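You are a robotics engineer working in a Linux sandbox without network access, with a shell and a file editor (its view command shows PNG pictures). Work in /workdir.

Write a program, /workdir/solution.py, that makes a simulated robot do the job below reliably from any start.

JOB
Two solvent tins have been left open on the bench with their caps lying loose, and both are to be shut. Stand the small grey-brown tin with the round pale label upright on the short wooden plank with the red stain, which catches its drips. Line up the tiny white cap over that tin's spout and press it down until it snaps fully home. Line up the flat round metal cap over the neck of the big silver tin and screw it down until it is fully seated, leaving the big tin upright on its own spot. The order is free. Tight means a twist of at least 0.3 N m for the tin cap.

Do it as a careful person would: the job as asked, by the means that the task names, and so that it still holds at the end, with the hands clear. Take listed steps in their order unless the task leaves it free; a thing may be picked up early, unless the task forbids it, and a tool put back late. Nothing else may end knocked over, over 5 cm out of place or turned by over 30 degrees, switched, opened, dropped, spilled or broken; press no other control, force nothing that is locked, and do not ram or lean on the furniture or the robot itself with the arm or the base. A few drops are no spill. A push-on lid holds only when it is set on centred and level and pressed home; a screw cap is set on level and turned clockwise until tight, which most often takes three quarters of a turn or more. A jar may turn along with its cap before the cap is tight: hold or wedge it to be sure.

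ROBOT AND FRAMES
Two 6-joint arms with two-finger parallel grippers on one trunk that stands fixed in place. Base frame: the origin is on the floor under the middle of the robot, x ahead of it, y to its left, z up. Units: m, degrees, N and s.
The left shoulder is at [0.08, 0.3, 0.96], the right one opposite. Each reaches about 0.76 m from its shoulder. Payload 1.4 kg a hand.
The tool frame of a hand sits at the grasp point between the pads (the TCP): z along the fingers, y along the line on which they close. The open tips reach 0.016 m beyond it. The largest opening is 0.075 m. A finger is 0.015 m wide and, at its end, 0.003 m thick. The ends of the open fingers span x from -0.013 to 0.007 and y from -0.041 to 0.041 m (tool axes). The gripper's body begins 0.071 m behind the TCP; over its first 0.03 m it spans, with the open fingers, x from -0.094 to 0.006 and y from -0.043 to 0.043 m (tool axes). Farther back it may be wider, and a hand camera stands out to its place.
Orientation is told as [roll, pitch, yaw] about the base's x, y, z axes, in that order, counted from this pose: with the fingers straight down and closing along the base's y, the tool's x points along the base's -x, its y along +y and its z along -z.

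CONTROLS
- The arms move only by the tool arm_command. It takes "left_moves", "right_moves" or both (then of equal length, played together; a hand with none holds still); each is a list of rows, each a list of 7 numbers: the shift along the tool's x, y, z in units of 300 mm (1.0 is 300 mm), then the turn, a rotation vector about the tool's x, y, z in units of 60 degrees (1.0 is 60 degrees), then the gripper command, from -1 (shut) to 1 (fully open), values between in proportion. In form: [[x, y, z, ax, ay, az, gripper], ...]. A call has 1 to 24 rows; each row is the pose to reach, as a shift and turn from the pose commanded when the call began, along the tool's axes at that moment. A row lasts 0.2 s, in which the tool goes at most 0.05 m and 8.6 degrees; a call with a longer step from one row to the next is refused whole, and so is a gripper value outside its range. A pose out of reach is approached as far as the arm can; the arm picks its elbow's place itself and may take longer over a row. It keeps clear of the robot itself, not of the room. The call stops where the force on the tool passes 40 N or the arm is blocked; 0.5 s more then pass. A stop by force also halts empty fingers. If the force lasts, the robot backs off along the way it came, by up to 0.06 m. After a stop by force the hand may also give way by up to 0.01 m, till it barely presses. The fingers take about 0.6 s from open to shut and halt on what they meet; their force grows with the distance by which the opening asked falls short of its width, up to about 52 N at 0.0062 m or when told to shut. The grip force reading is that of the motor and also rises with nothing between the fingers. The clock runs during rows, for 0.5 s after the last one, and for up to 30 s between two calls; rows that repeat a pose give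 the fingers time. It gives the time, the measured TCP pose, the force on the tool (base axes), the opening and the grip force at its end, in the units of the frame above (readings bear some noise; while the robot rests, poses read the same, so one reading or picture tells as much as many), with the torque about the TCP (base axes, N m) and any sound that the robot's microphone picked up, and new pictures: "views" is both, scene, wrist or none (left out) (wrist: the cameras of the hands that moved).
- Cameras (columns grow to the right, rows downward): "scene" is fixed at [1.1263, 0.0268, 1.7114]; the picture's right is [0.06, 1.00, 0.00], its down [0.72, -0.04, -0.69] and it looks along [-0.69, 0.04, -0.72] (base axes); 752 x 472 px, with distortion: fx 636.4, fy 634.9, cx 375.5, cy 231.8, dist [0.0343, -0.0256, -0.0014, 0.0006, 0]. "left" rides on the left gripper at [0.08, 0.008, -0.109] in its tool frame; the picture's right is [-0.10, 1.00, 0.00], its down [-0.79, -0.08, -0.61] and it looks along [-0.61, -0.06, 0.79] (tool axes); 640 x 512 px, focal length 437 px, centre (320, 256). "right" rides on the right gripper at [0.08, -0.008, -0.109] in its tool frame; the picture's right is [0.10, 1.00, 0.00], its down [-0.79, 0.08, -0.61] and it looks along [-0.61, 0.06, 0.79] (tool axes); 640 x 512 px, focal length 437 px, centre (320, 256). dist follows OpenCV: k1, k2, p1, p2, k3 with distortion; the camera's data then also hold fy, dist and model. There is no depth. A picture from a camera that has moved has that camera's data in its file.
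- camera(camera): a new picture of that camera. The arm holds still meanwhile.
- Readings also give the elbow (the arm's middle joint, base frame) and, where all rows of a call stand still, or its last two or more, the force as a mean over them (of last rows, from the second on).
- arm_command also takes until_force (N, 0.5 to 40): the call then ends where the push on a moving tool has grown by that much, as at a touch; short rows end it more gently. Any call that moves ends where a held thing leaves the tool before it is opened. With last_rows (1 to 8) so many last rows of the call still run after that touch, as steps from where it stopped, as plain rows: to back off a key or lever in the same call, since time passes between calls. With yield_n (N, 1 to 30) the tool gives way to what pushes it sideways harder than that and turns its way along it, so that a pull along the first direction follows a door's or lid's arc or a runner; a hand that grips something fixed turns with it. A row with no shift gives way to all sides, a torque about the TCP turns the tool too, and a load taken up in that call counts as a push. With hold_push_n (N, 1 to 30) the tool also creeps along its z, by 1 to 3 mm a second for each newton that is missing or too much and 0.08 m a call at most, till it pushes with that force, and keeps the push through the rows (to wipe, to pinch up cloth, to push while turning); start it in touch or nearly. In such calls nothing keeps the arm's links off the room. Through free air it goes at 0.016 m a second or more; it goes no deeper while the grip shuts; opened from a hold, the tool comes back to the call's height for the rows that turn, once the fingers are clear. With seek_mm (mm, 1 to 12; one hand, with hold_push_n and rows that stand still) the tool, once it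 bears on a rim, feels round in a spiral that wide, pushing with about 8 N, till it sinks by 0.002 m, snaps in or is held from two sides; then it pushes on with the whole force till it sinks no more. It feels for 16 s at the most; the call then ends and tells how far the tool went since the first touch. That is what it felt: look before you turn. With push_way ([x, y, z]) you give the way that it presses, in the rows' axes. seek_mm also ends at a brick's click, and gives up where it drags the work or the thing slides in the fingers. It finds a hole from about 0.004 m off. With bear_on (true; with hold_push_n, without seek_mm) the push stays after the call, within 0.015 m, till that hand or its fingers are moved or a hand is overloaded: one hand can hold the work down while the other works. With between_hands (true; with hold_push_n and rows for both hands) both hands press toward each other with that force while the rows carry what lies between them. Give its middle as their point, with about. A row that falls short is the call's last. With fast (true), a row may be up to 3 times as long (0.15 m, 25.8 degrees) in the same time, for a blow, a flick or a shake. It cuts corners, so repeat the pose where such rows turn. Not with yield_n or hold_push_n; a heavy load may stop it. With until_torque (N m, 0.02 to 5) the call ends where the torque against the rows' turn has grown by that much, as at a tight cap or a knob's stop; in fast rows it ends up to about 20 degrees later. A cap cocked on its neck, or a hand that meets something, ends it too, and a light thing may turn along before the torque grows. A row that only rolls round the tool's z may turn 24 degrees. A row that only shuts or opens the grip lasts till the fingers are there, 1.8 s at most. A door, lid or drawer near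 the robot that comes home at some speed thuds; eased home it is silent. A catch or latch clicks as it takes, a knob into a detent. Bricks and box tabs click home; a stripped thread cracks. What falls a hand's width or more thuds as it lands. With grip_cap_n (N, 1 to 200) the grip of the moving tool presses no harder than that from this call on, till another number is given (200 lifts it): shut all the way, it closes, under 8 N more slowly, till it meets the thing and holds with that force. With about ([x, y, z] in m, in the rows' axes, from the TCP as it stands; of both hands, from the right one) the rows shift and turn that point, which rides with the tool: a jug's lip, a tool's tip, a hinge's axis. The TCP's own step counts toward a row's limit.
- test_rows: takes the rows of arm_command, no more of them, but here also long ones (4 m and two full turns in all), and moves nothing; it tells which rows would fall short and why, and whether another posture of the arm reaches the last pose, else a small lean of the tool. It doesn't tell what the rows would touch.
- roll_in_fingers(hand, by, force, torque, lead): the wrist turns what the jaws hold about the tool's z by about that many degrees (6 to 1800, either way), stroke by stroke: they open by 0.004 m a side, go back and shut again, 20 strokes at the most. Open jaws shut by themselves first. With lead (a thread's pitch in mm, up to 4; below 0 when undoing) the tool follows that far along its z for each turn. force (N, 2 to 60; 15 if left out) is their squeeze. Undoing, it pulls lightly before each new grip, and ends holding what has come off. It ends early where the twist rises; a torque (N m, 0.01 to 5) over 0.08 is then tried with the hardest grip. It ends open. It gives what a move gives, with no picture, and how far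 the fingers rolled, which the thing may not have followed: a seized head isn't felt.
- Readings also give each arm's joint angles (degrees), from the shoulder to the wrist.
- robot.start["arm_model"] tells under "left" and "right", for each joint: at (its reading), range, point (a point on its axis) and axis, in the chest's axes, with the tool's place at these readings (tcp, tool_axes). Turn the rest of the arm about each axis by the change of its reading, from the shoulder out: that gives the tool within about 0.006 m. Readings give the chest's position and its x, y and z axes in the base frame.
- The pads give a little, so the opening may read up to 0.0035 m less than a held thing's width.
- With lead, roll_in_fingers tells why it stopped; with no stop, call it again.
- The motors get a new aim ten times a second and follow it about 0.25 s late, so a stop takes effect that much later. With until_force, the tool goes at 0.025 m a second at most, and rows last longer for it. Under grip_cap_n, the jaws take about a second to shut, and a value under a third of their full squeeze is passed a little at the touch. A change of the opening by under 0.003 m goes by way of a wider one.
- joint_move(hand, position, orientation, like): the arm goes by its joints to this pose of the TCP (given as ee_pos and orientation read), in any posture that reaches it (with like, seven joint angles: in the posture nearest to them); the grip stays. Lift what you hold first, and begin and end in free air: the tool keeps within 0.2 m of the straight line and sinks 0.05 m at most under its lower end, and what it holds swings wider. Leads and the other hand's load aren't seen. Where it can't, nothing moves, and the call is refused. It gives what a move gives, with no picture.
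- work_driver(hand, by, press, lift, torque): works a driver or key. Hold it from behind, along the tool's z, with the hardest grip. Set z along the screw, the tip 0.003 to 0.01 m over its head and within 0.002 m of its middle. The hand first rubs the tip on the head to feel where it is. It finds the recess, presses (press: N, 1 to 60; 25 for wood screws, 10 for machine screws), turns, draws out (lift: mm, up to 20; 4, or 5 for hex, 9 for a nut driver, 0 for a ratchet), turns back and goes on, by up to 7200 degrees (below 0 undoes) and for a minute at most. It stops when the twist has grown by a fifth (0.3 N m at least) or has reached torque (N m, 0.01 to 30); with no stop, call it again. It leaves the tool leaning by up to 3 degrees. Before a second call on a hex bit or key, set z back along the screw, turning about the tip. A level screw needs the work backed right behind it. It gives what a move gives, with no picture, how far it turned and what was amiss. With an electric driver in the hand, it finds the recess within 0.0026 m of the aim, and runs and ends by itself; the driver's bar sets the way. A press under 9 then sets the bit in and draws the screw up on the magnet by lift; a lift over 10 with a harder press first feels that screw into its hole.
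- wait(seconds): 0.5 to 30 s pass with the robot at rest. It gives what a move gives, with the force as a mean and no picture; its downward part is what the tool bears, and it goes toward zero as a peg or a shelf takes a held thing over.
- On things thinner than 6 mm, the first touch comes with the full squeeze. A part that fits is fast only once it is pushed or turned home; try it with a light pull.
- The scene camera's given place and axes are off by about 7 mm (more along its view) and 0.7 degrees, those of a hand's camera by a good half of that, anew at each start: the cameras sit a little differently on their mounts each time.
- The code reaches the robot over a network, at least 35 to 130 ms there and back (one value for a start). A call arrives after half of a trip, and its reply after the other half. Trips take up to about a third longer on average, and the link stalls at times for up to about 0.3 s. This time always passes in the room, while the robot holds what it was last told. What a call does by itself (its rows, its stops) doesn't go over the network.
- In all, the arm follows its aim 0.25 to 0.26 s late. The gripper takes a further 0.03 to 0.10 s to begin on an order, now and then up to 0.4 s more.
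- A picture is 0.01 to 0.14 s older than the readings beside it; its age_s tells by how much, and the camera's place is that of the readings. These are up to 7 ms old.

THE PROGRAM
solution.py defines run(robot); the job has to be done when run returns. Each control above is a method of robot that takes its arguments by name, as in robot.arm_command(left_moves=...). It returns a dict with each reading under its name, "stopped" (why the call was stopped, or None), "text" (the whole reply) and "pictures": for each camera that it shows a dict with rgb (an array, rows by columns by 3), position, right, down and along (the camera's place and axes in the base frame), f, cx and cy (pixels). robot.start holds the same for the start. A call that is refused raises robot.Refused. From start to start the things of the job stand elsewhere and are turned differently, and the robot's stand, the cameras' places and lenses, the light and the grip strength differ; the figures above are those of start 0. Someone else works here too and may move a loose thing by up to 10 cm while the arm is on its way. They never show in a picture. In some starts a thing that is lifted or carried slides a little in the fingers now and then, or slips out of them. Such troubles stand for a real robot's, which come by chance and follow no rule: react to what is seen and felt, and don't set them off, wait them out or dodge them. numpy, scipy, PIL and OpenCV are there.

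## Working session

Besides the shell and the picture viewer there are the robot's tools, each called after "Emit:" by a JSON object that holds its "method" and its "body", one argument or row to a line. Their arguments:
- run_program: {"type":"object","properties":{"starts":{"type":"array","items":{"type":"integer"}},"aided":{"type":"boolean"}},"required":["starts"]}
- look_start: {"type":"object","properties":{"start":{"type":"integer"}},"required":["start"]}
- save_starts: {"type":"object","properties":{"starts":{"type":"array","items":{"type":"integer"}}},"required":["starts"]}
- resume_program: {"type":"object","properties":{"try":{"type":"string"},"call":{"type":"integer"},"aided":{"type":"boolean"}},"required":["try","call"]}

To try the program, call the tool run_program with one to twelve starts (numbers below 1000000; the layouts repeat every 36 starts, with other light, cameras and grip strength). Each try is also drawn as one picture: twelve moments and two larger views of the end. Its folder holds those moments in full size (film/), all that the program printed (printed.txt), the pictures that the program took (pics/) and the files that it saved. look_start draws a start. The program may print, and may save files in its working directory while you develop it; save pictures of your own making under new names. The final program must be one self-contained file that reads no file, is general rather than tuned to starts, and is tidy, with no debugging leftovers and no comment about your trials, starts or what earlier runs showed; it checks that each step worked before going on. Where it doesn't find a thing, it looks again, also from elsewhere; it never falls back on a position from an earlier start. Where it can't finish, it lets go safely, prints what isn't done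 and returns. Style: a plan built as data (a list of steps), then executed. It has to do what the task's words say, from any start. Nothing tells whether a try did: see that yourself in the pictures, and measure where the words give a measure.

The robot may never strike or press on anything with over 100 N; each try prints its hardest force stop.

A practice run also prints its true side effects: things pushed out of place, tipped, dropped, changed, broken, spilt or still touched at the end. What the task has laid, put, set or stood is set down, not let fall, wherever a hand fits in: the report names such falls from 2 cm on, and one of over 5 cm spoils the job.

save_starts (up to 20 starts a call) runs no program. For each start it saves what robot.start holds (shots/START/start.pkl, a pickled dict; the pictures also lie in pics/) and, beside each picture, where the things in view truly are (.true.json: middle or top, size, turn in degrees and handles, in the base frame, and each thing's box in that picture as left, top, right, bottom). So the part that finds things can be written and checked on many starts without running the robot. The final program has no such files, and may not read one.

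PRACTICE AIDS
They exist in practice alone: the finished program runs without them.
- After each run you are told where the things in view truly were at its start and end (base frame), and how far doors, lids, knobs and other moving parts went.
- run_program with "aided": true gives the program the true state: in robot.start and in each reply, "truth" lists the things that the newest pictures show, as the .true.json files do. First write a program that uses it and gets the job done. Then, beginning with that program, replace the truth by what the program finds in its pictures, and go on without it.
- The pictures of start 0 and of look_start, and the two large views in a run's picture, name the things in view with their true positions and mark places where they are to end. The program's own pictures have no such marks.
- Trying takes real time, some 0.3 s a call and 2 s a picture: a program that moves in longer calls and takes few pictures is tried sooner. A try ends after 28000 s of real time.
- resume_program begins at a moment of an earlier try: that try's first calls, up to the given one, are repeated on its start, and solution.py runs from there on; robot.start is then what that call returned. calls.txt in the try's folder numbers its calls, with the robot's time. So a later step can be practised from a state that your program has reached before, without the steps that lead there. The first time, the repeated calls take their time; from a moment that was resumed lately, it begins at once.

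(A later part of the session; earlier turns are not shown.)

```bash
cd /workdir && cat src/g_grip.py src/i_main.py
```

```text
# ---------------------------------------------------------------- taking hold and letting go

Grip = namedtuple("Grip", "width opening force")
GRIPS = {"white cap": Grip(0.013, 0.04, 25), "metal cap": Grip(0.031, 0.055, 60), "neck": Grip(NECK_WIDTH, 0.05, 60),
         "small tin": Grip(0.046, WIDEST, 25), "big tin": Grip(0.052, WIDEST, 40)}
LIFT = 0.02
CAP_PINCH = {"white cap": 0.005, "metal cap": 0.0035}  # height of the fingertips over a cap's foot


def pinch(point, yaw, pitch):
    """The tool pose with the fingertips as low as a point and the pads on the upright line through it."""
    axes = aim(yaw, pitch)
    return point - np.r_[(axes @ PAD)[:2], (axes @ TIP)[2]], axes


def moved(pose, by):
    return pose[0] + by, pose[1]


def yaw_of(pose):
    return bearing(pose[1][:, 1]) - 90


def standoff(room, pose):
    """Where a hand stands before it moves in on a pose: above it at the bench, else behind it."""
    low = pose[0][2] < room.bench + 0.045
    return moved(pose, (0.045 if low else 0.008) * UP - (0.025 if low else 0.055) * heading(yaw_of(pose)))


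def owner(part):
    return "big tin" if part == "neck" else part


def can_take(room, arm, pose, part, near=(), spare=4):
    opening, name = GRIPS[part].opening, owner(part)
    return (room.allows(arm, pose, opening, (name, *near), spare=spare) and margin(arm.joints_for(moved(pose, LIFT * UP))) > 0
            and room.allows(arm, standoff(room, pose), opening, (name,), spare=spare - 2))


def move_in(room, arm, part, pose):
    """Bring the open fingers round a thing, looking on the way whether it is still there."""
    name = owner(part)
    arm.open_to(GRIPS[part].opening)
    room.travel(arm, [standoff(room, pose)])
    pose = moved(pose, room.confirm(arm, name))
    away = standoff(room, pose)[0] - pose[0]
    arm.line(pose[0] + (0.02 * UP if away[2] > 0.02 else 0.55 * away), speed=0.4)
    pose = moved(pose, room.confirm(arm, name))
    arm.line(*pose, speed=0.2)
    arm.settle()


def grasp(arm, name):
    arm.shut(GRIPS[name].force)
    if abs((arm.opening + 0.001) / GRIPS[name].width - 1) > 0.05 + 0.0015 / GRIPS[name].width:
        raise Trouble(f"the fingers missed the {name}")


def pick_up(room, arm, name, pose):
    move_in(room, arm, name, pose)
    grasp(arm, name)
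    thing, (place, axes) = room.things.pop(name), arm.pose()
    arm.hold(thing.at(thing.place - axes[:, 1] * (axes[:, 1] @ (thing.place - place))))
    arm.taken_at = arm.goal
    arm.shift(LIFT * UP, 0.25)


def release(room, arm, opening):
    """Open the fingers and draw them back."""
    if arm.held is not None:
        room.things[arm.held.name], arm.held = arm.carried(), None
    arm.open_to(opening)
    arm.line(standoff(room, arm.goal)[0], speed=0.25, free=False)


def set_down(room, arm, pose):
    room.travel(arm, [moved(pose, 0.015 * UP)])
    arm.settle(0.003, 0.003)
    arm.line(pose[0] - 0.003 * UP, speed=0.1, free=False)
    release(room, arm, GRIPS[arm.held.name].opening)


def let_go(room):
    """After trouble: set down what a hand still carries, and free both hands."""
    for arm in room.arms:
        if arm.held is not None and arm.opening < 0.004:
            arm.held = None
        if arm.held is not None:
            arm.shift(0.02 * UP, 0.25, free=False)
            set_down(room, arm, arm.taken_at)
        elif np.linalg.norm(arm.pose()[0] - mirrored(arm.hand, *REST)[0]) > 0.03:
            arm.follow([arm.goal], free=False)
            release(room, arm, arm.opening + 0.025)


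# ---------------------------------------------------------------- the plan

class Job(Room):
    """The room, with what has been heard and felt of the work so far."""

    def __init__(self, robot):
        super().__init__(robot)
        self.snapped = self.tight = False
        self.spot = None


def seen(*names):
    return lambda job: all(name in job.things for name in names)


def cap_at_hand(name):
    return lambda job: name in job.things and TIN_OF[name] in job.things and (on_tin(job, name) or bool(cap_grip(job, name)))


def white_cap_home(job):
    return job.snapped and on_tin(job, "white cap")


def metal_cap_on(job):
    return on_tin(job, "metal cap")


def metal_cap_tight(job):
    return job.tight and metal_cap_on(job)


Step = namedtuple("Step", "name ready action done")
PLAN = [
    Step("lay the white cap where a hand can take it to its tin",
         seen("white cap", "small tin"), partial(move_cap_aside, name="white cap"), cap_at_hand("white cap")),
    Step("press the white cap home on the small tin",
         cap_at_hand("white cap"), snap_white_cap, white_cap_home),
    Step("stand the small tin on the plank",
         seen("small tin", "plank"), stand_tin_on_plank, tin_on_plank),
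    Step("bring the big tin within reach of both hands",
         seen("metal cap", "big tin"), bring_big_tin_near, big_tin_in_reach),
    Step("lay the metal cap where a hand can take it to its tin",
         seen("metal cap", "big tin"), partial(move_cap_aside, name="metal cap"), cap_at_hand("metal cap")),
    Step("set the metal cap on the big tin's neck",
         lambda job: cap_at_hand("metal cap")(job) and big_tin_in_reach(job), set_metal_cap_on, metal_cap_on),
    Step("screw the metal cap tight",
         lambda job: metal_cap_on(job) and big_tin_in_reach(job), tighten_metal_cap, metal_cap_tight),
    Step("leave the big tin on its own spot",
         seen("big tin"), return_big_tin, tin_on_its_spot),
]
ATTEMPTS = 6


def carry_out(job):
    """Do the first step that is still open, look at what came of it, and so on."""
    attempts = Counter()
    while True:
        step = next((step for step in PLAN if attempts[step] < ATTEMPTS and not step.done(job) and step.ready(job)), None)
        if step is None:
            return
        attempts[step] += 1
        try:
            step.action(job)
        except Trouble as trouble:
            print(f"Trouble with '{step.name}': {trouble}.")
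            let_go(job)
        job.look_round()


def run(robot):
    job = Job(robot)
    try:
        job.raise_arms()
        job.look_round()
        job.spot = job.things.get("big tin")
        carry_out(job)
    except Trouble as trouble:
        print(f"Cannot go on: {trouble}.")
    for step in PLAN:
        if not step.done(job):
            print(f"Not done: {step.name}.")
```

```bash
cd /workdir && cat src/h_steps.py
```

```text
# ---------------------------------------------------------------- setting a cap on

HOVER = 0.003  # from a cap's foot to the mouth while they are lined up
SWINGING_JOINTS = np.array([True, False, False, False, True, False])
YAWS = (0, 10, -10, 20, -20, 30, -30)


def on_tin(job, name):
    """Whether a cap sits over its tin's mouth."""
    if name not in job.things or TIN_OF[name] not in job.things:
        return False
    miss = job.things[name].place - mouth_of(job.things[TIN_OF[name]]).place
    return np.hypot(*miss[:2]) < 0.005 and -0.017 < miss[2] < -0.003


def cap_grip(job, name):
    """A hand and a pose that take a cap from where it lies and hold it level over its tin, or None."""
    point, top = job.things[name].place + CAP_PINCH[name] * UP, mouth_of(job.things[TIN_OF[name]]).place
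    for pitch in range(40, 80, 3):
        for arm in sorted(job.arms, key=lambda arm: np.linalg.norm(top - arm_root(arm.hand))):
            if job.allows(arm, pinch(top + 0.018 * UP, outward(arm, top), pitch), 0.03, (TIN_OF[name],)):
                for yaw in YAWS:
                    pose = pinch(point, outward(arm, point) + yaw, pitch)
                    if can_take(job, arm, pose, name, ["bench", "plank"]):
                        return arm, pose
    return None


def move_cap_aside(job, name):
    """Lay a cap next to the bench's edge, well clear of the tins, where a hand can take it at any pitch."""
    cap, tin = job.things[name], job.things[TIN_OF[name]]
    point = cap.place + CAP_PINCH[name] * UP
    others = [thing for thing in job.things.values() if thing is not cap]
    spots = [np.array([job.edge + 0.045, tin.place[1] + aside, job.bench])
             for aside in np.outer(np.arange(0.13, 0.3, 0.03), [1, -1]).ravel() * np.sign(tin.place[1])]
    for spot, pitch, arm, yaw in product(spots, range(35, 75, 4), job.arms, YAWS):
        start = pinch(point, outward(arm, point) + yaw, pitch)
        end = pinch(spot + CAP_PINCH[name] * UP, outward(arm, spot), pitch)
        if (all(thing.depth(spot + 0.005 * UP) < -0.05 for thing in others) and np.linalg.norm(spot - cap.place) > 0.04
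                and all(can_take(job, arm, pose, name, ["bench", "plank", tin.name]) for pose in (start, end))):
            pick_up(job, arm, name, start)
            return set_down(job, arm, moved(end, arm.taken_at[0] - start[0]))
    raise Trouble(f"no hand can take the {name}")


def cap_offset(job, arm):
    """From the top of the mouth to the foot of the held cap, as the two hands' cameras see it."""
    cap, ways, offsets = arm.carried(), [], []
    tin = job.things[TIN_OF[cap.name]]
    for watcher in job.arms:
        view = watcher.look()
        top = match(Thing(tin.name, [tin.parts[0], tin.parts[-1]], tin.place, tin.axes), job.unhidden(view), 0.006)
        mouth = match(mouth_of(top), job.unhidden(view), 0.001)
        seen = match(cap, job.unhidden(view, loads=False), 0.005)
        if top.support < 0.2 or seen.support < 0.2:
            raise Trouble(f"the {tin.name if top.support < 0.2 else cap.name} is not where it should be")
        ways.append(across_sight(view, mouth.place))
        offsets.append(ways[-1] @ (seen.place - mouth.place))
    return np.linalg.lstsq(np.vstack(ways), np.hstack(offsets), rcond=None)[0]


def line_up(arm, offset, share):
    """Take a share of an offset out, always coming down on the new place from the same side. The joints that swing
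    the arm stick and slip, so a small sideways shift is made by rolling the hand."""
    place, axes = arm.goal
    shift, sideways, keep = share * (HOVER * UP - offset), axes[:, 1], NO_JOINTS
    roll = -(shift @ sideways) / (arm.held.place[0] + TCP_FROM_WRIST[0])
    if abs(np.arcsin(sideways[2])) + abs(roll) < 0.045:
        rolled, keep = turn(-roll * axes[:, 2]) @ axes, SWINGING_JOINTS
        place, axes = place + (rolled - axes) @ TCP_FROM_WRIST, rolled
        shift = shift - sideways * (shift @ sideways)
    else:
        level = aim(yaw_of(arm.goal), np.degrees(np.arccos(-axes[2, 2])))
        place, axes = place + (axes - level) @ arm.held.place, level
    arm.line(place + shift + 0.005 * UP + 0.003 * heading(yaw_of(arm.goal)), axes, 0.15, keep=keep)
    arm.line(place + shift, speed=0.08, keep=SWINGING_JOINTS)


def set_cap_on(job, name):
    """Take a cap, line it up over its tin's mouth and lower it until it has sunk over the mouth."""
    arm, pose = cap_grip(job, name)
    pick_up(job, arm, name, pose)
    top = mouth_of(job.things[TIN_OF[name]]).place
    axes = rz(outward(arm, top) - yaw_of(pose)) @ pose[1]
    job.travel(arm, [(top + 0.012 * UP - axes @ arm.held.place, axes)])
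    job.watch(job.other(arm), top, axes[:, 1])
    offset = cap_offset(job, arm)
    for attempt in range(20):
        line_up(arm, offset, 0.7 if attempt else 1.0)
        offset = cap_offset(job, arm)
        if np.hypot(*offset[:2]) > min(0.0007 + 0.00005 * attempt, 0.0012):
            continue
        touch = arm.pose()[0][2] - offset[2]
        arm.shift(-(offset[2] + 0.009) * UP, 0.07, free=False, keep=SWINGING_JOINTS)
        if arm.pose()[0][2] < touch - 0.0033:
            return arm
        arm.shift((HOVER + 0.009) * UP, 0.15, keep=SWINGING_JOINTS)
        offset = cap_offset(job, arm)
    raise Trouble(f"the {name} does not go over the mouth")


def leave_on_tin(job, arm, name):
    """Stop pressing and let go of a cap on its tin."""
    arm.follow([arm.goal], free=False)
    arm.held, job.things[name] = None, seated(name, job.things[TIN_OF[name]])
    release(job, arm, GRIPS[name].opening)


def cap_poses(job, arm, name, pitch, yaws):
    """Those of some yaws at which a hand can work on a cap that sits on its tin, each with its pose."""
    point = job.things[name].place + CAP_PINCH[name] * UP
    poses = {yaw: pinch(point, outward(arm, point) + yaw, pitch) for yaw in yaws}
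    return {yaw: pose for yaw, pose in poses.items() if can_take(job, arm, pose, name, [TIN_OF[name]])}


def snap_white_cap(job):
    name = "white cap"
    if on_tin(job, name):
        choices = [(arm, pose) for pitch in range(35, 85, 5) for arm in job.arms
                   for pose in cap_poses(job, arm, name, pitch, [0]).values()]
        if not choices:
            raise Trouble("no hand reaches the white cap")
        arm, pose = choices[0]
        move_in(job, arm, name, pose)
        grasp(arm, name)
    else:
        arm = set_cap_on(job, name)
        arm.shift(-0.004 * UP, 0.07, free=False, keep=SWINGING_JOINTS)
    job.rig.sounds.clear()
    for force in range(5, 26, 4):
        arm.press(force)
        if job.snapped:
            break
        job.snapped = any("snap" in sound or "click" in sound for sound in job.rig.sounds)
    leave_on_tin(job, arm, name)
    if not job.snapped:
        raise Trouble("the white cap did not snap")


def set_metal_cap_on(job):
    arm = set_cap_on(job, "metal cap")
    arm.follow([arm.goal], force=3, keep=SWINGING_JOINTS)
    leave_on_tin(job, arm, "metal cap")


# ---------------------------------------------------------------- the small tin and the plank

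def tin_on_plank(job):
    if "small tin" not in job.things or "plank" not in job.things:
        return False
    plank = job.things["plank"]
    return (np.abs((job.things["small tin"].place - plank.point([0, 0, PLANK_TOP])) @ plank.axes) < [0.03, 0.012, 0.006]).all()


def poses_on_plank(job, arm, pose, foot):
    """Poses that stand a tin, whose foot is at `foot` while the hand is in `pose`, on the middle of the plank."""
    middle = job.things["plank"].point([0, 0, PLANK_TOP])
    for yaw in YAWS:
        swing = rz(outward(arm, middle) + yaw - yaw_of(pose))
        there = middle + swing @ (pose[0] - foot), swing @ pose[1]
        if all(job.allows(arm, moved(there, up * UP), WIDEST, ["plank", "small tin"]) for up in (0, 0.015)):
            yield there


def choose_tin_grip(job):
    tin = job.things["small tin"]
    for skew_by, height, pitch, arm in product((0, 10, 20), (0.06, 0.08, 0.097), range(45, 95, 5), job.arms):
        off = wrap(bearing(tin.axes[:, 1]) - outward(arm, tin.place), 180)
        yaw = outward(arm, tin.place) + off - np.clip(off, -skew_by, skew_by)
        pose = pinch(tin.place + height * UP + 0.005 * heading(yaw), yaw, pitch)
        if (can_take(job, arm, pose, "small tin") and job.allows(arm, moved(pose, LIFT * UP), WIDEST, ["small tin", "white cap"])
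                and next(poses_on_plank(job, arm, pose, tin.place), None)):
            return arm, pose
    raise Trouble("no hand can take the small tin to the plank")


def stand_tin_on_plank(job):
    arm, pose = choose_tin_grip(job)
    capped, helper = on_tin(job, "white cap"), job.other(arm)
    pick_up(job, arm, "small tin", pose)
    if capped:
        del job.things["white cap"]
    pose = next(poses_on_plank(job, arm, arm.goal, arm.goal[0] + arm.goal[1] @ arm.held.place), None)
    if pose is None:
        raise Trouble("the plank is out of reach")
    job.travel(arm, [moved(pose, 0.015 * UP)])
    job.watch(helper, job.things["plank"].place + 0.05 * UP, pose[1][:, 1])
    job.confirm(helper, "plank")
    set_down(job, arm, pose)
    if capped:
        job.things["white cap"] = seated("white cap", job.things["small tin"])


# ---------------------------------------------------------------- the big tin

TIGHT = 0.52  # twist as the wrist reads it, about 0.1 N m of its own friction included
TIN_WEIGHT = 5.0  # taken off the bench while the big tin is slid


def hands_for_screwing(job):
    """The arm nearer to the big tin, which turns the cap, and the other one, which holds the tin."""
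    return sorted(job.arms, key=lambda arm: np.linalg.norm(job.things["big tin"].place - arm_root(arm.hand)))


def holding_pose(job, spare):
    """A pose in which the one hand pinches the end of the big tin and leaves the other room to turn the cap, or None."""
    tin = job.things["big tin"]
    then = job.supposing(seated("metal cap", tin))
    arm, holder = hands_for_screwing(then)
    for skew_by, height, pitch, end in product((0, 10), (0.125, 0.11), (60, 70, 78, 85), (-1, 1)):
        off = wrap(bearing(-end * tin.axes[:, 0]) - outward(holder, tin.place))
        yaw = outward(holder, tin.place) + off - np.clip(off, -skew_by, skew_by)
        holder.goal, holder.opening = pinch(tin.point([0.024 * end, 0, height]), yaw, pitch), GRIPS["big tin"].width
        if can_take(job, holder, holder.goal, "big tin", spare=spare) and any(
                len(cap_poses(then, arm, "metal cap", slope, (40 + spare, 10 - 1.5 * spare))) == 2 for slope in range(45, 90, 5)):
            return holder.goal
    return None


def slide_poses(job, arm, part, there):
    """The first and last pose of a hand that slides the big tin by its neck or cap, or None."""
    tin = job.things["big tin"]
    local = [NECK_OFFSET, 0, BIG_TOP + (0.0035 if part == "neck" else 0.005)]
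    swing = wrap(bearing(there.axes[:, 0]) - bearing(tin.axes[:, 0]))
    for pitch, yaw in product(range(45, 90, 5), YAWS):
        yaw += outward(arm, tin.place)
        start, end = pinch(tin.point(local), yaw, pitch), pinch(there.point(local), yaw + swing, pitch)
        if margin(arm.joints_for(end)) > 7 and can_take(job, arm, start, part, ["big tin"], 7):
            return start, end
    return None


def slide_big_tin(job, there):
    """Slide the big tin along the bench by its neck or cap, with most of its weight in the hand."""
    arm, part = hands_for_screwing(job)[0], "metal cap" if on_tin(job, "metal cap") else "neck"
    poses = slide_poses(job, arm, part, there)
    if poses is None or part == "metal cap" and not job.tight:
        raise Trouble("the big tin cannot be slid there")
    start, end = poses
    move_in(job, arm, part, start)
    grasp(arm, part)
    arm.follow([moved(start, 0.002 * UP)], force=-TIN_WEIGHT)
    arm.line(*moved(end, 0.002 * UP), speed=0.15, force=-TIN_WEIGHT)
    arm.shift((end[0] - arm.pose()[0]) * [1, 1, 0], 0.1, force=-TIN_WEIGHT)
    arm.follow([(np.r_[arm.pose()[0][:2], end[0][2]], end[1])], free=False)
    job.things["big tin"] = there
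    if part == "metal cap":
        job.things[part] = seated(part, there)
    release(job, arm, GRIPS[part].opening)


def way_is_free(job, there):
    """Whether the big tin passes the other things as it slides to a place."""
    tin = job.things["big tin"]
    others = [thing for thing in job.things.values() if thing is not tin and thing.place[2] < job.bench + 0.1]
    rim = np.array([[x, y, 0.005] for x in np.linspace(-0.048, 0.048, 7) for y in (-0.027, 0, 0.027)])
    way = np.vstack([tin.at(*pose).point(rim) for pose in straight((tin.place, tin.axes), (there.place, there.axes), 0.3)])
    return way[-len(rim):, 0].min() > job.edge + 0.03 and all(thing.depth(way).max() < -0.012 for thing in others)


def big_tin_in_reach(job):
    return job.tight or "big tin" in job.things and holding_pose(job, 2 if on_tin(job, "metal cap") else 5) is not None


def bring_big_tin_near(job):
    tin, side = job.things["big tin"], SIDE[hands_for_screwing(job)[1].hand]
    moves = [] if on_tin(job, "metal cap") else product(np.arange(0, 0.11, 0.015), np.arange(0, 0.13, 0.015), (0, 12, 22))
    for back, over, swing in sorted(moves, key=lambda move: np.hypot(*move[:2]) + 0.001 * move[2]):
        there = tin.at(tin.place + [-back, side * over, 0], rz(side * swing) @ tin.axes)
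        then = job.supposing(there)
        if way_is_free(job, there) and holding_pose(then, 11) and cap_grip(then, "metal cap"):
            return slide_big_tin(job, there)
    return move_cap_aside(job, "metal cap")


def choose_stroke(job, arm):
    """The pitch and the first and last yaw of a wide clockwise stroke on the metal cap."""
    strokes = []
    for pitch in range(40, 90, 5):
        yaws = cap_poses(job, arm, "metal cap", pitch, range(-45, 50, 5))
        for first in yaws:
            last = next(yaw for yaw in range(first, -60, -5) if yaw - 5 not in yaws)
            strokes.append((first - last - 0.8 * pitch, pitch, first, last))
    if not strokes or max(strokes)[2] - max(strokes)[3] < 20:
        raise Trouble(f"the {arm.hand} hand has no room to turn the metal cap")
    return max(strokes)[1:]


def screw(job, arm):
    """Turn the metal cap clockwise, stroke by stroke, until it keeps resisting with the twist that is asked."""
    name = "metal cap"
    pitch, first, last = choose_stroke(job, arm)

    def pose(yaw):
        point = job.things[name].place + CAP_PINCH[name] * UP
        return pinch(point, outward(arm, point) + yaw, pitch)

    move_in(job, arm, name, pose(first))
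    twists = [0.0] * 3
    for _ in range(int(720 / (first - last))):
        grasp(arm, name)
        yaw = first
        while yaw > last and np.mean(twists[-3:]) < TIGHT:
            yaw = max(yaw - (10 if twists[-1] < TIGHT / 2 else 3), last)
            arm.line(*pose(yaw), speed=0.6, force=4)
            twists.append(arm.twist)
        arm.follow([arm.goal], free=False)
        if np.mean(twists[-3:]) >= TIGHT:
            return release(job, arm, GRIPS[name].opening)
        arm.open_to(GRIPS[name].opening)
        arm.follow([pose(back) for back in np.linspace(last, first, 16)], 0.9)
        job.confirm(arm, name)
        arm.line(*pose(first))
    raise Trouble("the metal cap turns without getting tight")


def tighten_metal_cap(job):
    arm, holder = hands_for_screwing(job)
    move_in(job, holder, "big tin", holding_pose(job, 5) or holding_pose(job, 2))
    grasp(holder, "big tin")
    screw(job, arm)
    job.tight = True
    release(job, holder, WIDEST)


def tin_on_its_spot(job):
    if "big tin" not in job.things:
        return False
    tin = job.things["big tin"]
    return (np.linalg.norm(tin.place - job.spot.place) < 0.012
            and abs(wrap(bearing(tin.axes[:, 0]) - bearing(job.spot.axes[:, 0]))) < 10)


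def return_big_tin(job):
    slide_big_tin(job, job.spot)
```

```bash
cd /workdir && cat src/e_arm.py src/d_things.py
```

```text
# ---------------------------------------------------------------- moving the arms

STIFFNESS = np.array([80.0, 80.0, 80.0, 10.0, 10.0, 10.0])  # N m per radian of lag at each joint
FRICTION_LAG = np.array([0.2, 0.6, 0.35, 0.42, 0.3, 0.3])  # degrees that a moving joint trails its command
STILL = np.array([0.04, 0.05, 0.05, 0.08, 0.1, 0.1])  # changes of a joint too small to ask for
STEADY_LAG, BRIEF_LAG = 8.0, 21.0  # degrees of lag that a joint bears for long, and for a moment
NO_JOINTS = np.zeros(6, bool)
WIDEST = 0.075


class Trouble(Exception):
    """A step did not go as planned."""


def between(start, end, share):
    """The pose at a share of the straight way between two poses."""
    return (start[0] + share * (end[0] - start[0]),
            turn(share * np.radians(turn_of(end[1] @ start[1].T))) @ start[1])


def row_count(start, end):
    """How many rows the way between two poses takes at nearly the highest speed."""
    return max(np.linalg.norm(end[0] - start[0]) / 0.033, np.linalg.norm(turn_of(end[1] @ start[1].T)) / 6.5)


def straight(start, end, speed):
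    count = int(row_count(start, end) / speed) + 1
    return [between(start, end, (k + 1) / count) for k in range(count)]


def told_camera(picture):
    axes = np.array([picture["right"], picture["down"], picture["along"]]).T
    return np.array(picture["position"]), Rotation.from_matrix(axes).as_matrix()


class Arm:
    """One arm, told where to go in true poses. Its commands lead the joints by the lag learnt for each direction."""

    def __init__(self, rig, hand):
        self.rig, self.hand = rig, hand
        self.q, self.slack = np.zeros(6), np.zeros(6)
        self.read(rig.robot.start)
        self.command, self.grip, self.held = self.q, 1.0, None
        self.way = np.ones(6, int)
        self.lag = np.array([-FRICTION_LAG, FRICTION_LAG])
        self.goal = self.pose()
        place, axes = forward(hand, self.q)[:2]
        eye, eye_axes = told_camera(rig.robot.start["pictures"][hand])
        self.told_mount = (place - eye) @ eye_axes, eye_axes.T @ axes

    def read(self, reply):
        roll, pitch, yaw = reply[self.hand + "_orientation"]
        self.set_joints(reply[self.hand + "_ee_pos"], rz(yaw) @ ry(pitch) @ rx(roll) @ FINGERS_DOWN)
        self.opening = reply[self.hand + "_grip_width"]
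        self.twist = reply[self.hand + "_wrist_torque"][2]
        self.posture = reply[self.hand + "_joint angles"]

    def set_joints(self, place, axes):
        q = inverse(self.hand, place, axes)
        self.q, self.slack = q, np.clip(self.slack + (q - self.q) / np.maximum(BACKLASH, 0.07), -1, 1)

    def pose(self):
        return self.rig.calibration.true_pose(self.hand, self.q, self.slack)

    def joints_for(self, pose):
        return self.rig.calibration.joints_for(self.hand, pose)

    def pressing(self, q, force, most=STEADY_LAG):
        """The lag at each joint with which the fingertips press down with a force, as far as the wrist bears it."""
        place, axes = forward(self.hand, q)[:2]
        lag = -np.degrees(force * jacobian(self.hand, q, place + axes @ PAD)[2] / STIFFNESS)
        return lag / max(1.0, np.abs(lag).max() / most)

    def commands(self, path, speed, force=0.0):
        """A command for each row along a list of true poses."""
        wanted = [self.joints_for(pose) for pose in path]
        if min(margin(q) for q in wanted) < -3:
            raise Trouble(f"the {self.hand} arm does not reach there")
        here = self.q - BACKLASH * self.slack
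        last_moved, commands = here, []
        for start, end in zip([here] + wanted, wanted):
            length = max(row_count(forward(self.hand, start), forward(self.hand, end)), np.abs(end - start).max() / 6)
            for q in np.linspace(start, end, int(length / speed) + 2)[1:]:
                moving = np.abs(q - last_moved) > STILL
                self.way, last_moved = np.where(moving, q > last_moved, self.way), np.where(moving, q, last_moved)
                lead = BACKLASH * (2 * self.way - 1) + self.lag[self.way, range(6)]
                commands.append(q + lead + (self.pressing(q, force) if force else 0))
        self.goal = path[-1]
        return commands

    def rows(self, commands):
        place, axes = forward(self.hand, self.command)[:2]
        poses = [forward(self.hand, q)[:2] for q in commands]
        return [np.r_[(to - place) @ axes / 0.3, turn_of(axes.T @ to_axes) / 60, self.grip].tolist()
                for to, to_axes in poses]

    def follow(self, path, speed=0.5, free=True, force=0.0, keep=NO_JOINTS):
        """Go through true poses, pressing down with `force` and leaving the joints in `keep` as they are.
        After a move that meets nothing, the lag of the joints is learnt."""
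        before = self.joints_for(self.pose())
        self.rig.play({self: [np.where(keep, self.command, q) for q in self.commands(path, speed, force)]})
        if free and not force:
            moved = (np.abs(self.joints_for(self.goal) - before) > STILL) & ~keep
            lag = np.clip(self.command - self.q, -2.5 * FRICTION_LAG, 2.5 * FRICTION_LAG)
            self.lag[self.way, range(6)] += 0.3 * moved * (lag - self.lag[self.way, range(6)])

    def line(self, place, axes=None, speed=0.5, **how):
        end = np.asarray(place, float), self.goal[1] if axes is None else axes
        self.follow(straight(self.goal, end, speed), 2 * speed, **how)

    def shift(self, by, speed=0.5, **how):
        self.line(self.goal[0] + by, speed=speed, **how)

    def settle(self, across=0.0015, height=0.0015):
        for _ in range(3):
            miss = self.pose()[0] - self.goal[0]
            if np.hypot(*miss[:2]) < across and abs(miss[2]) < height:
                break
            self.follow([self.goal])

    def press(self, force):
        """Press down for a moment."""
        lag = self.pressing(self.q, force, BRIEF_LAG)
        self.rig.play({self: [self.command + share * lag for share in (0.25, 0.5, 1, 1, 0.5, 0)]})

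    def open_to(self, width):
        self.grip = 2 * min(width, WIDEST) / WIDEST - 1
        self.rig.play({self: [self.command]})

    def shut(self, force):
        self.grip = -1.0
        self.rig.play({self: [self.command] * 4}, grip_cap_n=force)

    def carried(self):
        """The thing in the hand, where it is now."""
        place, axes = self.pose()
        return self.held.at(place + axes @ self.held.place, axes @ self.held.axes)

    def hold(self, thing):
        place, axes = self.pose()
        self.held = thing.at((thing.place - place) @ axes, axes.T @ thing.axes)

    def look(self):
        picture = self.rig.robot.camera(camera=self.hand)["pictures"][self.hand]
        eye, eye_axes = told_camera(picture)
        self.set_joints(eye + eye_axes @ self.told_mount[0], eye_axes @ self.told_mount[1])
        view = View(self.hand, picture, self.q, self.slack, self.opening)
        self.rig.calibration.register(view)
        return view

    def anchor(self, q):
        """Go to joint angles by a call that names the pose outright, so that the command is known again."""
        place, axes = forward(self.hand, q)[:2]
        self.command = q
        self.rig.call(self.rig.robot.joint_move, hand=self.hand, position=place.tolist(), like=self.posture,
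                      orientation=Rotation.from_matrix(axes @ FINGERS_DOWN).as_euler("xyz", degrees=True).tolist())
        self.goal = self.pose()


class Rig:
    """The robot with its two arms."""

    def __init__(self, robot):
        self.robot = robot
        self.calibration = Calibration()
        self.sounds = []
        self.arms = {hand: Arm(self, hand) for hand in SIDE}

    def call(self, control, **arguments):
        try:
            reply = control(**arguments)
        except self.robot.Refused as refusal:
            raise Trouble(f"a move was refused: {refusal}") from refusal
        for arm in self.arms.values():
            arm.read(reply)
        self.sounds += [line for line in reply["text"].splitlines() if line.startswith("heard")]
        return reply

    def play(self, commands, **options):
        """Run commands on one arm or on both at once, with rows put in where a step would be too long."""
        paths = {}
        for arm, path in commands.items():
            paths[arm] = [q for start, end in zip([arm.command] + path, path) for q in np.linspace(
                start, end, int(0.8 * row_count(forward(arm.hand, start), forward(arm.hand, end))) + 2)[1:]]
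        length = max(len(path) for path in paths.values())
        for first in range(0, length, 24):
            parts = {arm: (path + path[-1:] * length)[first:min(first + 24, length)] for arm, path in paths.items()}
            moves = {arm.hand + "_moves": arm.rows(part) for arm, part in parts.items()}
            for arm, part in parts.items():
                arm.command = part[-1]
            stopped = self.call(self.robot.arm_command, views="none", **moves, **options)["stopped"]
            if stopped:
                for arm in paths:
                    arm.anchor(arm.q)
                raise Trouble(f"a move was stopped: {stopped}")


# ---------------------------------------------------------------- the things of the job

# Each tin's own x runs along its broad side; the big tin's neck lies toward +x.
BIG_TOP, NECK_TOP, NECK_OFFSET, NECK_WIDTH = 0.1755, 0.186, 0.025, 0.0255
SMALL_TOP, SPOUT_TOP, SPOUT_WIDTH = 0.1115, 0.1245, 0.008
PLANK_TOP = 0.02
THINGS = {thing.name: thing for thing in [
    Thing("big tin", [Box(0.095, 0.053, BIG_TOP - 0.003, BIG_TOP), Box(0.089, 0.047, 0.003, BIG_TOP - 0.002),
                      Box(0.095, 0.053, 0, 0.003), Round(NECK_WIDTH, BIG_TOP, NECK_TOP, NECK_OFFSET)]),
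    Thing("small tin", [Box(0.046, 0.0295, SMALL_TOP - 0.003, SMALL_TOP), Box(0.042, 0.0255, 0, SMALL_TOP - 0.003),
                        Round(SPOUT_WIDTH, SMALL_TOP, SPOUT_TOP)]),
    Thing("plank", [Box(0.16, 0.07, 0, PLANK_TOP)]),
    Thing("metal cap", [Round(0.031, 0.0005, 0.0113)]),
    Thing("white cap", [Round(0.013, 0.0004, 0.0158)])]}
TIN_OF = {"white cap": "small tin", "metal cap": "big tin"}
SEAT_HEIGHT = {"white cap": 0.0005, "metal cap": 0.003}  # of a cap's foot over its tin's top
SLIDE = np.eye(6)[[0, 1, 2]]
SLIDE_AND_SPIN = np.vstack([SLIDE, [0, 0, 0, 0, 0, 10]])
CELL = 0.0015
WORK_REGION = ((0.34, 0.88), (-0.5, 0.58))


def from_above(view, height, region):
    """A picture redrawn on a level plane, with x along its rows, and the cells that it covers."""
    (x0, x1), (y0, y1) = region
    size = int((x1 - x0) / CELL), int((y1 - y0) / CELL)
    lens = np.array([[view.f, 0, view.centre[0]], [0, view.f, view.centre[1]], [0, 0, 1]])
    warp = lens @ view.axes.T @ np.c_[[CELL, 0, 0], [0, CELL, 0], [x0, y0, height] - view.eye]
    plan = cv2.warpPerspective(cv2.GaussianBlur(view.rgb, (0, 0), 0.7), warp, size,
                               flags=cv2.WARP_INVERSE_MAP | cv2.INTER_LINEAR)
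    seen = cv2.erode(cv2.warpPerspective(view.free, warp, size, flags=cv2.WARP_INVERSE_MAP), np.ones((5, 5)))
    ahead = np.add.outer(warp[2, 1] * np.arange(size[1]), warp[2, 0] * np.arange(size[0])) + warp[2, 2] > 0.05
    return plan, seen * (ahead & (view.eye[2] > height + 0.04))


def edge_plan(views, height, region):
    """Seen from above, the directions of the edges that all pictures agree on at one height."""
    total, count = np.float32(0), np.float32(1)
    for view in views:
        plan, seen = from_above(view, height, region)
        dx, dy = (cv2.Scharr(plan, cv2.CV_32F, k, 1 - k, scale=1 / 32) for k in (1, 0))
        xx, yy, xy = (cv2.transform(square, np.ones((1, 3))) for square in (dx * dx, dy * dy, dx * dy))
        total = total + cv2.merge([xx - yy, 2 * xy]) * (seen / (xx + yy + 8 ** 2))[..., None]
        count = count + seen
    return total / count[..., None]


def bench_edge(views, height):
    """The x of the bench's front edge: where the dark floor ends in the pictures taken farthest out."""
    region, steps, count = ((0.25, 0.70), (-0.5, 0.5)), 0, 40
    for view in sorted(views, key=lambda view: -view.eye[0])[:len(views) // 3]:
        plan, seen = from_above(view, height, region)
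        light, seen = np.log(plan[..., 0] + 20.0), seen[:, 8:] * seen[:, :-8]
        steps = steps + (np.clip(light[:, 8:] - light[:, :-8], -0.5, 0.5) * seen).sum(0)
        count = count + seen.sum(0)
    first = np.argmax(steps / count)
    line = edge_plan(views, height, region)[..., 0].mean(0)
    return region[0][0] + CELL * (first + np.argmax(line[first:first + 18]))


def top_outline(part, yaw):
    """The rim of a part's top face as pairs of an edge direction and the points that have it."""
    if isinstance(part, Round):
        return [(angle, part.radius * np.array([heading(angle), -heading(angle)])) for angle in range(0, 180, 15)]
    ends = np.array([[side, run, 0] for side in (-1, 1) for run in np.linspace(-0.9, 0.9, 10)])
    return [(yaw, ends * part.half @ rz(yaw).T), (yaw + 90, ends[:, [1, 0, 2]] * part.half @ rz(yaw).T)]


def candidates(thing, views, foot, region, count):
    """The places where the top face of a thing standing at the height `foot` matches best."""
    part, pad = thing.parts[0], 64
    plan = cv2.GaussianBlur(edge_plan(views, foot + part.top, region), (0, 0), 0.7)
    rows, columns = plan.shape[:2]
    plan = cv2.copyMakeBorder(plan, pad, pad, pad, pad, cv2.BORDER_CONSTANT)
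    best, best_yaw = np.full((rows, columns), -1, np.float32), np.zeros((rows, columns))
    for yaw in [0] if isinstance(part, Round) else np.arange(0, 180, 180 / int(part.half[0] / 0.002 + 10)):
        outline, score = top_outline(part, yaw), np.zeros((rows, columns), np.float32)
        for angle, points in outline:
            layer = cv2.transform(plan, heading(2 * angle)[None, :2] / len(outline) / len(points))
            for column, row in np.int32(np.round(points[:, :2] / CELL)) + pad:
                score += layer[row:row + rows, column:column + columns]
        best_yaw[score > best] = yaw
        best = np.maximum(best, score)
    found = []
    for _ in range(count):
        _, score, _, (column, row) = cv2.minMaxLoc(best)
        found.append(thing.at([region[0][0] + column * CELL, region[1][0] + row * CELL, foot], rz(best_yaw[row, column])))
        found[-1].score = score
        cv2.circle(best, (column, row), 8, -1, -1)
    return found


def best_of(fits):
    return max(fits, key=lambda fit: fit.support)


def locate(name, views, foot, region):
    """The best fit of a thing standing at the height `foot` within a region."""
    thing = THINGS[name]
    freedom = SLIDE if isinstance(thing.parts[0], Round) else SLIDE_AND_SPIN
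    return best_of(fit_pose(guess, views, freedom, spread=0.005) for guess in candidates(thing, views, foot, region, 4))


def around(thing, reach):
    return [(middle - reach, middle + reach) for middle in thing.place[:2]]


def mouth_of(tin):
    """A tin's neck or spout as a thing of its own, placed by the middle of its top."""
    part = tin.parts[-1]
    return Thing("mouth", [Round(2 * part.radius, -2 * part.half_height, 0)],
                 tin.point([part.middle[0], 0, part.top]), tin.axes)


def seated(name, tin):
    """A cap where it sits on its tin."""
    return THINGS[name].at(tin.point([tin.parts[-1].middle[0], 0, tin.parts[0].top + SEAT_HEIGHT[name]]))


def find_things(views, bench):
    """Each thing that the pictures show, by its name."""
    found = {name: locate(name, views, bench, WORK_REGION) for name in THINGS}
    plank, tin = found["plank"], found["big tin"]

    def neck_support(tin):
        return max(fit_pose(part, views, SLIDE, (4, 2), 0.002).support for part in (mouth_of(tin), seated("metal cap", tin)))

    found["big tin"] = fit_pose(max(tin, tin.at(tin.place, rz(180) @ tin.axes), key=neck_support), views, SLIDE_AND_SPIN, (3, 2))
    found["small tin"] = best_of([found["small tin"], locate("small tin", views, bench + PLANK_TOP, around(plank, 0.09))])
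    for name, tin_name in TIN_OF.items():
        found[name] = best_of([found[name], locate(name, views, bench + PLANK_TOP, around(plank, 0.09)),
                               fit_pose(seated(name, found[tin_name]), views, SLIDE, (4, 2, 2), 0.003)])
    return {name: thing for name, thing in found.items() if thing.support > 0.3}
```

```bash
cd /workdir && cat src/a_geom.py src/c_view.py src/d_shapes.py
```

```text
import copy
from collections import Counter, namedtuple
from functools import partial
from itertools import product

import cv2
import numpy as np
from scipy.linalg import block_diag
from scipy.sparse import coo_matrix
from scipy.sparse.csgraph import connected_components
from scipy.spatial.transform import Rotation

# ---------------------------------------------------------------- geometry

UP = np.array([0.0, 0.0, 1.0])
FINGERS_DOWN = np.diag([-1.0, 1.0, -1.0])


def turn(vector):
    """Rotation matrix of a rotation vector in radians."""
    return cv2.Rodrigues(np.asarray(vector, float))[0]


def turn_of(rotation):
    """Rotation vector, in degrees, of a rotation matrix."""
    return Rotation.from_matrix(rotation).as_rotvec(degrees=True)


def rx(degrees):
    return turn([np.radians(degrees), 0, 0])


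def ry(degrees):
    return turn([0, np.radians(degrees), 0])


def rz(degrees):
    return turn([0, 0, np.radians(degrees)])


def aim(yaw, pitch, roll=0.0):
    """Tool axes with the fingers raised by `pitch` from straight down, toward the bearing `yaw`."""
    return rz(yaw) @ ry(-pitch) @ FINGERS_DOWN @ rz(roll)


def heading(yaw):
    return rz(yaw)[:, 0]


def bearing(vector):
    return float(np.degrees(np.arctan2(vector[1], vector[0])))


def wrap(angle, period=360.0):
    return (angle + period / 2) % period - period / 2


def unit(vectors):
    return vectors / np.maximum(np.linalg.norm(vectors, axis=-1, keepdims=True), 1e-12)


def skew(v):
    return np.cross(np.eye(3), v[..., None, :])


# ---------------------------------------------------------------- arm kinematics

SIDE = {"left": 1, "right": -1}
UPPER_ARM, FOREARM, FOREARM_BEND, WRIST = 0.264, 0.2522, 13.76, 0.0743
TCP_FROM_WRIST = np.array([0.044, 0.0, 0.166])
JOINT_LOW = np.array([-120, -85, 27, -85, -84, -114])
JOINT_HIGH = np.array([120, 112, 172, 86, 84, 114])


def arm_root(hand):
    return np.array([0.06, 0.3 * SIDE[hand], 0.96])


def forward(hand, q):
    """TCP place, tool axes, joint points and joint axes for six joint angles in degrees."""
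    swing, pitch = rz(q[0]), q[1] + q[2] + q[3]
    links = [[0, 0, 0], [0.02, 0, 0], UPPER_ARM * ry(q[1])[:, 2],
             FOREARM * ry(q[1] + q[2] - FOREARM_BEND)[:, 2], WRIST * ry(pitch)[:, 2], [0, 0, 0]]
    points = arm_root(hand) + np.cumsum(links, axis=0) @ swing.T
    wrist = swing @ ry(pitch - 180)
    axes = wrist @ rx(q[4]) @ FINGERS_DOWN @ rz(q[5])
    joint_axes = np.array([UP, swing[:, 1], swing[:, 1], swing[:, 1], wrist[:, 0], axes[:, 2]])
    return points[5] + axes @ TCP_FROM_WRIST, axes, points, joint_axes


def inverse(hand, place, axes):
    """The elbow-up joint angles for a tool pose; out of reach they lie beyond the joints' ranges."""
    wrist = np.asarray(place) - axes @ TCP_FROM_WRIST - arm_root(hand)
    swing = bearing(wrist)
    local = rz(-swing) @ axes
    side = np.degrees(np.arcsin(np.clip(local[1, 2], -1, 1)))
    pitch = wrap(np.degrees(np.arctan2(local[0, 2], local[2, 2])) - 120) + 120
    out = np.hypot(wrist[0], wrist[1]) - 0.02 - WRIST * np.sin(np.radians(pitch))
    up = wrist[2] - WRIST * np.cos(np.radians(pitch))
    cosine = (out ** 2 + up ** 2 - UPPER_ARM ** 2 - FOREARM ** 2) / (2 * UPPER_ARM * FOREARM)
    bend = np.arccos(np.clip(cosine, -1, 1))
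    shoulder = np.degrees(np.arctan2(out, up) - np.arctan2(FOREARM * np.sin(bend), UPPER_ARM + FOREARM * cosine))
    elbow = np.degrees(bend) + FOREARM_BEND
    roll = bearing(((ry(pitch - 180) @ rx(side) @ FINGERS_DOWN).T @ local)[:, 0])
    return np.array([swing, shoulder, elbow, pitch - shoulder - elbow, side, roll])


def margin(q):
    """Degrees left to the nearest end of a joint's range."""
    return float(min((q - JOINT_LOW).min(), (JOINT_HIGH - q).min()))


def jacobian(hand, q, point):
    """Shift of a point on the hand and turn of the hand for a radian at each joint (6 x 6)."""
    _, _, points, axes = forward(hand, q)
    return np.vstack([np.cross(axes, point - points).T, axes.T])


def gravity_torques(hand, q):
    _, tool, points, axes = forward(hand, q)
    masses = [(1, 1.5, (points[1] + points[2]) / 2), (2, 1.0, (points[2] + points[3]) / 2),
              (3, 0.8, points[4]), (5, 0.7, points[4] + 0.06 * tool[:, 2])]
    return np.array([sum(axes[j] @ np.cross(at - points[j], -9.8 * mass * UP)
                         for link, mass, at in masses if link >= j) for j in range(6)])


# ---------------------------------------------------------------- pictures

# Cross-sections of a finger in the tool frame: z, the span in x, the thickness.
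FINGER_SECTIONS = [(0.0165, -0.012, 0.005, 0.003), (-0.015, -0.036, 0.007, 0.009), (-0.065, -0.09, 0.007, 0.03)]
FINGER = [np.array([[x, y, z] for z, back, front, thick in FINGER_SECTIONS[k:k + 2]
                    for x in (back, front) for y in (-0.0003, thick)]) for k in (0, 1)]
GRIPPER_BODY = np.array([[x, y, z] for x in (-0.095, 0.007) for y in (-0.06, 0.06) for z in (-0.064, -0.08)])
TIP = np.array([0.0065, 0.0, 0.0145])  # the corner of the fingertips that is lowest when they are pitched
PAD = np.array([0.002, 0.0, 0.010])  # a point well inside the pads, next to that corner


def finger_parts(opening, side):
    return [(part + [0, opening / 2, 0]) * [1, side, 1] for part in FINGER]


class View:
    """A picture of a hand's camera with the readings that place it."""

    def __init__(self, hand, picture, q, slack, opening):
        self.hand, self.q, self.slack, self.opening = hand, q, slack, opening
        self.rgb = np.ascontiguousarray(picture["rgb"], np.uint8)
        self.f = picture["f"]
        self.centre = np.array([picture["cx"], picture["cy"]]) - 0.5
        self.eye = self.axes = self.tcp = self.tool_axes = self.free = None
        self._features = self._slopes = None

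    def mask_fingers(self, mount):
        """Mark the pixels that the own gripper leaves free."""
        self.free = np.ones(self.rgb.shape[:2], np.uint8)
        for part in finger_parts(self.opening, 1) + finger_parts(self.opening, -1) + [GRIPPER_BODY]:
            local = (part - mount[0]) @ mount[1]
            self.cover(local[:, :2] / local[:, 2:] * self.f + self.centre)

    def cover(self, pixels):
        cv2.fillConvexPoly(self.free, cv2.convexHull(np.int32(np.round(np.clip(pixels, -9999, 9999)))), 0)

    def behind(self, solids):
        """The same picture without the parts that some solids, each given by its corners, hide."""
        self.slopes()
        view = copy.copy(self)
        view.free = self.free.copy()
        for corners in solids:
            view.cover(self.project(corners)[0])
        return view

    def project(self, points):
        local = (points - self.eye) @ self.axes
        return local[..., :2] / np.maximum(local[..., 2:], 1e-3) * self.f + self.centre, local[..., 2]

    def shows(self, pixels):
        height, width = self.free.shape
        return (pixels[..., 0] > 2) & (pixels[..., 0] < width - 3) & (pixels[..., 1] > 2) & (pixels[..., 1] < height - 3)

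    def features(self):
        if self._features is None:
            grey = cv2.cvtColor(self.rgb, cv2.COLOR_RGB2GRAY)
            clear = cv2.erode(self.free, np.ones((25, 25), np.uint8))
            spots, descriptors = cv2.SIFT_create(1400, contrastThreshold=0.02).detectAndCompute(grey, clear)
            if descriptors is None:
                descriptors = np.zeros((0, 128), np.float32)
            rays = (np.array([spot.pt for spot in spots]).reshape(-1, 2) - 0.25 - self.centre) / self.f
            self._features = rays, np.sqrt(descriptors / np.maximum(descriptors.sum(1, keepdims=True), 1))
        return self._features

    def clear(self, pixels):
        """Whether pixels lie in the picture and beside the own fingers."""
        inside = self.shows(pixels)
        columns, rows = np.int32(pixels * inside[..., None]).T
        return inside & (self.free[rows, columns].T > 0)

    def slopes(self):
        """Change of each colour per pixel, to the right and downward."""
        if self._slopes is None:
            smooth = cv2.GaussianBlur(np.float32(self.rgb), (0, 0), 0.6)
            self._slopes = np.dstack([cv2.Scharr(smooth, -1, dx, 1 - dx) / 32 for dx in (1, 0)])
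        return self._slopes


# ---------------------------------------------------------------- shapes

class Box:
    def __init__(self, length, width, bottom, top):
        self.top, self.middle = top, np.array([0, 0, (bottom + top) / 2])
        self.half = np.array([length, width, top - bottom]) / 2
        samples = [(np.roll([run, a, b], axis), np.eye(3)[axis]) for axis in range(3) for a in (-1, 1) for b in (-1, 1)
                   for run in np.linspace(-0.85, 0.85, min(int(self.half[axis] / 0.004), 12))]
        self.points = self.middle + self.half * np.array([point for point, _ in samples])
        self.tangents = np.array([tangent for _, tangent in samples])

    def depth(self, points):
        """How far points lie inside."""
        return (self.half - np.abs(points - self.middle)).min(-1)

    def edges(self, eye):
        return self.points, self.tangents


class Round:
    def __init__(self, diameter, bottom, top, offset=0.0):
        self.top, self.middle = top, np.array([offset, 0, (bottom + top) / 2])
        self.radius, self.half_height = diameter / 2, (top - bottom) / 2

    def depth(self, points):
        local = points - self.middle
        return np.minimum(self.radius - np.hypot(local[..., 0], local[..., 1]), self.half_height - np.abs(local[..., 2]))

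    def edges(self, eye):
        to_eye = eye - self.middle
        graze = np.arccos(self.radius / np.hypot(*to_eye[:2]))
        angles = np.radians(bearing(to_eye)) + np.r_[np.tile(np.arange(0.5, 20) * np.pi / 10, 2), np.repeat([-graze, graze], 6)]
        heights = np.r_[np.repeat([-1, 1], 20), np.tile(np.linspace(-0.7, 0.7, 6), 2)]
        points = np.c_[self.radius * np.cos(angles), self.radius * np.sin(angles), self.half_height * heights]
        tangents = np.c_[-np.sin(angles), np.cos(angles), 0 * angles]
        tangents[40:] = UP
        return self.middle + points, tangents


class Thing:
    """Solid parts, placed by the middle of their foot and three axes."""

    def __init__(self, name, parts, place=np.zeros(3), axes=np.eye(3)):
        self.name, self.parts, self.place, self.axes = name, parts, np.array(place, float), axes
        self.support = 0.0  # the share of its outline that the pictures bear out

    def at(self, place, axes=None):
        return Thing(self.name, self.parts, place, self.axes if axes is None else axes)

    def point(self, local):
        return self.place + np.asarray(local) @ self.axes.T

    def depth(self, points):
        local = (points - self.place) @ self.axes
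        return np.max([part.depth(local) for part in self.parts], axis=0)

    def hides(self, points, eye, steps=0.0007 * 2.0 ** np.arange(8)):
        return (self.depth(points[:, None] + unit(eye - points)[:, None] * steps[:, None]) > 0.0001).any(1)

    def outline(self, eye):
        """Points and directions of the edges that can be seen from a place."""
        edges = [part.edges((eye - self.place) @ self.axes) for part in self.parts]
        points = self.point(np.vstack([points for points, _ in edges]))
        seen = ~self.hides(points, eye)
        return points[seen], np.vstack([tangents for _, tangents in edges])[seen] @ self.axes.T


def edge_table(view, points, tangents, reach):
    """For edge points in clear view: the points, their shift in pixels for a metre of movement,
    and how much the picture looks like an edge at each pixel across them."""
    pixels, depth = view.project(points)
    clear = view.clear(pixels) & (depth > 0.05)
    points, pixels, depth = points[clear], pixels[clear], depth[clear]
    if not len(points):
        return points, points, np.zeros((0, 2 * reach + 1))
    along = unit(view.project(points + 0.001 * tangents[clear])[0] - pixels)
    across = along[:, ::-1] * [1, -1]
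    grid = np.float32(pixels[:, None] + across[:, None] * np.arange(-reach, reach + 1)[:, None])
    slope = cv2.remap(view.slopes(), grid, None, cv2.INTER_LINEAR).reshape(len(points), -1, 2, 3)
    square = [(np.einsum("nk,nmkc->nmc", way, slope) ** 2).sum(-1) for way in (across, along)]
    rate = np.c_[across * view.f, -((pixels - view.centre) * across).sum(1)] / depth[:, None] @ view.axes.T
    return points, rate, np.sqrt(np.maximum(square[0] - 2 * square[1], 0))


def fit_pose(thing, views, freedom, reaches=(6, 4, 2, 2), spread=None):
    """Move a thing so that its outline lies on the edges in the pictures.
    `freedom` has a row for each way it may move: a shift, then a turn about its foot."""
    freedom = np.asarray(freedom, float)
    gone = np.zeros(len(freedom))
    prior = np.diag(np.broadcast_to(0.02 if spread is None else spread, len(freedom)) ** -2.0)
    for reach in reaches:
        rates, tables = [], []
        for view in views:
            points, rate, table = edge_table(view, *thing.outline(view.eye), reach + 1)
            rates.append(np.c_[rate, np.cross(points - thing.place, rate)] @ freedom.T)
            tables.append(table)
        rate, table = np.vstack(rates), np.vstack(tables)
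        before, middle, after = table[:, :-2], table[:, 1:-1], table[:, 2:]
        offsets = np.arange(-reach, reach + 1) + np.clip((after - before) / (2 * (2 * middle - before - after) + 1e-6), -1, 1)
        strength = (middle >= before) * (middle > after) * middle ** 2 / (middle ** 2 + 12 ** 2)
        change = np.zeros(len(freedom))
        for width in np.geomspace(reach, reach / 2.5, 6):
            miss = offsets - (rate @ change)[:, None]
            weight = strength * np.exp(-0.5 * (miss / width) ** 2)
            weight /= weight.sum(1, keepdims=True) + 0.3
            normal = (rate * weight.sum(1)[:, None]).T @ rate + prior
            change = np.linalg.solve(normal, rate.T @ (weight * offsets).sum(1) - prior @ gone)
        gone += change
        move = change @ freedom
        thing = thing.at(thing.place + move[:3], turn(move[3:]) @ thing.axes)
    thing.support = float(weight.sum() / max(len(weight), 20))
    return thing


def across_sight(view, point):
    """The level and the upright direction across the line of sight to a point."""
    sight = unit(point - view.eye)
    level = unit(np.cross(UP, sight))
    return np.array([level, np.cross(sight, level)])


def match(thing, view, reach):
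    """Shift a thing across the line of sight, by up to `reach`, to where its outline suits a picture best."""
    points, tangents = thing.outline(view.eye)
    pixels, depths = view.project(points)
    shown = view.shows(pixels) & (depths > 0.05)
    if shown.sum() < 10:
        return thing.at(thing.place)
    points, pixels = points[shown], pixels[shown]
    along = unit(view.project(points + 0.001 * tangents[shown])[0] - pixels)
    centre, ways = points.mean(0), across_sight(view, points.mean(0))
    middle, depth = view.project(centre)
    steps = np.linspace(-reach, reach, 2 * int(reach * view.f / depth + 1) + 1)
    shifts = np.stack(np.meshgrid(steps, steps), -1).reshape(-1, 2) @ ways
    grid = np.float32(pixels[:, None] + view.project(centre + shifts)[0] - middle)
    slope = cv2.remap(view.slopes(), grid, None, cv2.INTER_LINEAR).reshape(len(points), -1, 2, 3)
    square = [(np.einsum("nk,nmkc->nmc", way, slope) ** 2).sum(-1) for way in (along[:, ::-1] * [1, -1], along)]
    strength, clear = np.maximum(square[0] - 2 * square[1], 0), view.clear(grid)
    score = (clear * strength / (strength + square[1] + 8 ** 2)).sum(0) / np.maximum(clear.sum(0), 16)
    best = np.argmax(score * (1 - 0.15 * (shifts ** 2).sum(1) / reach ** 2))
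    found = fit_pose(thing.at(thing.place + shifts[best]), [view], np.c_[ways, np.zeros((2, 3))], (2, 2), 0.001)
    found.support = float(score[best])
    return found
```

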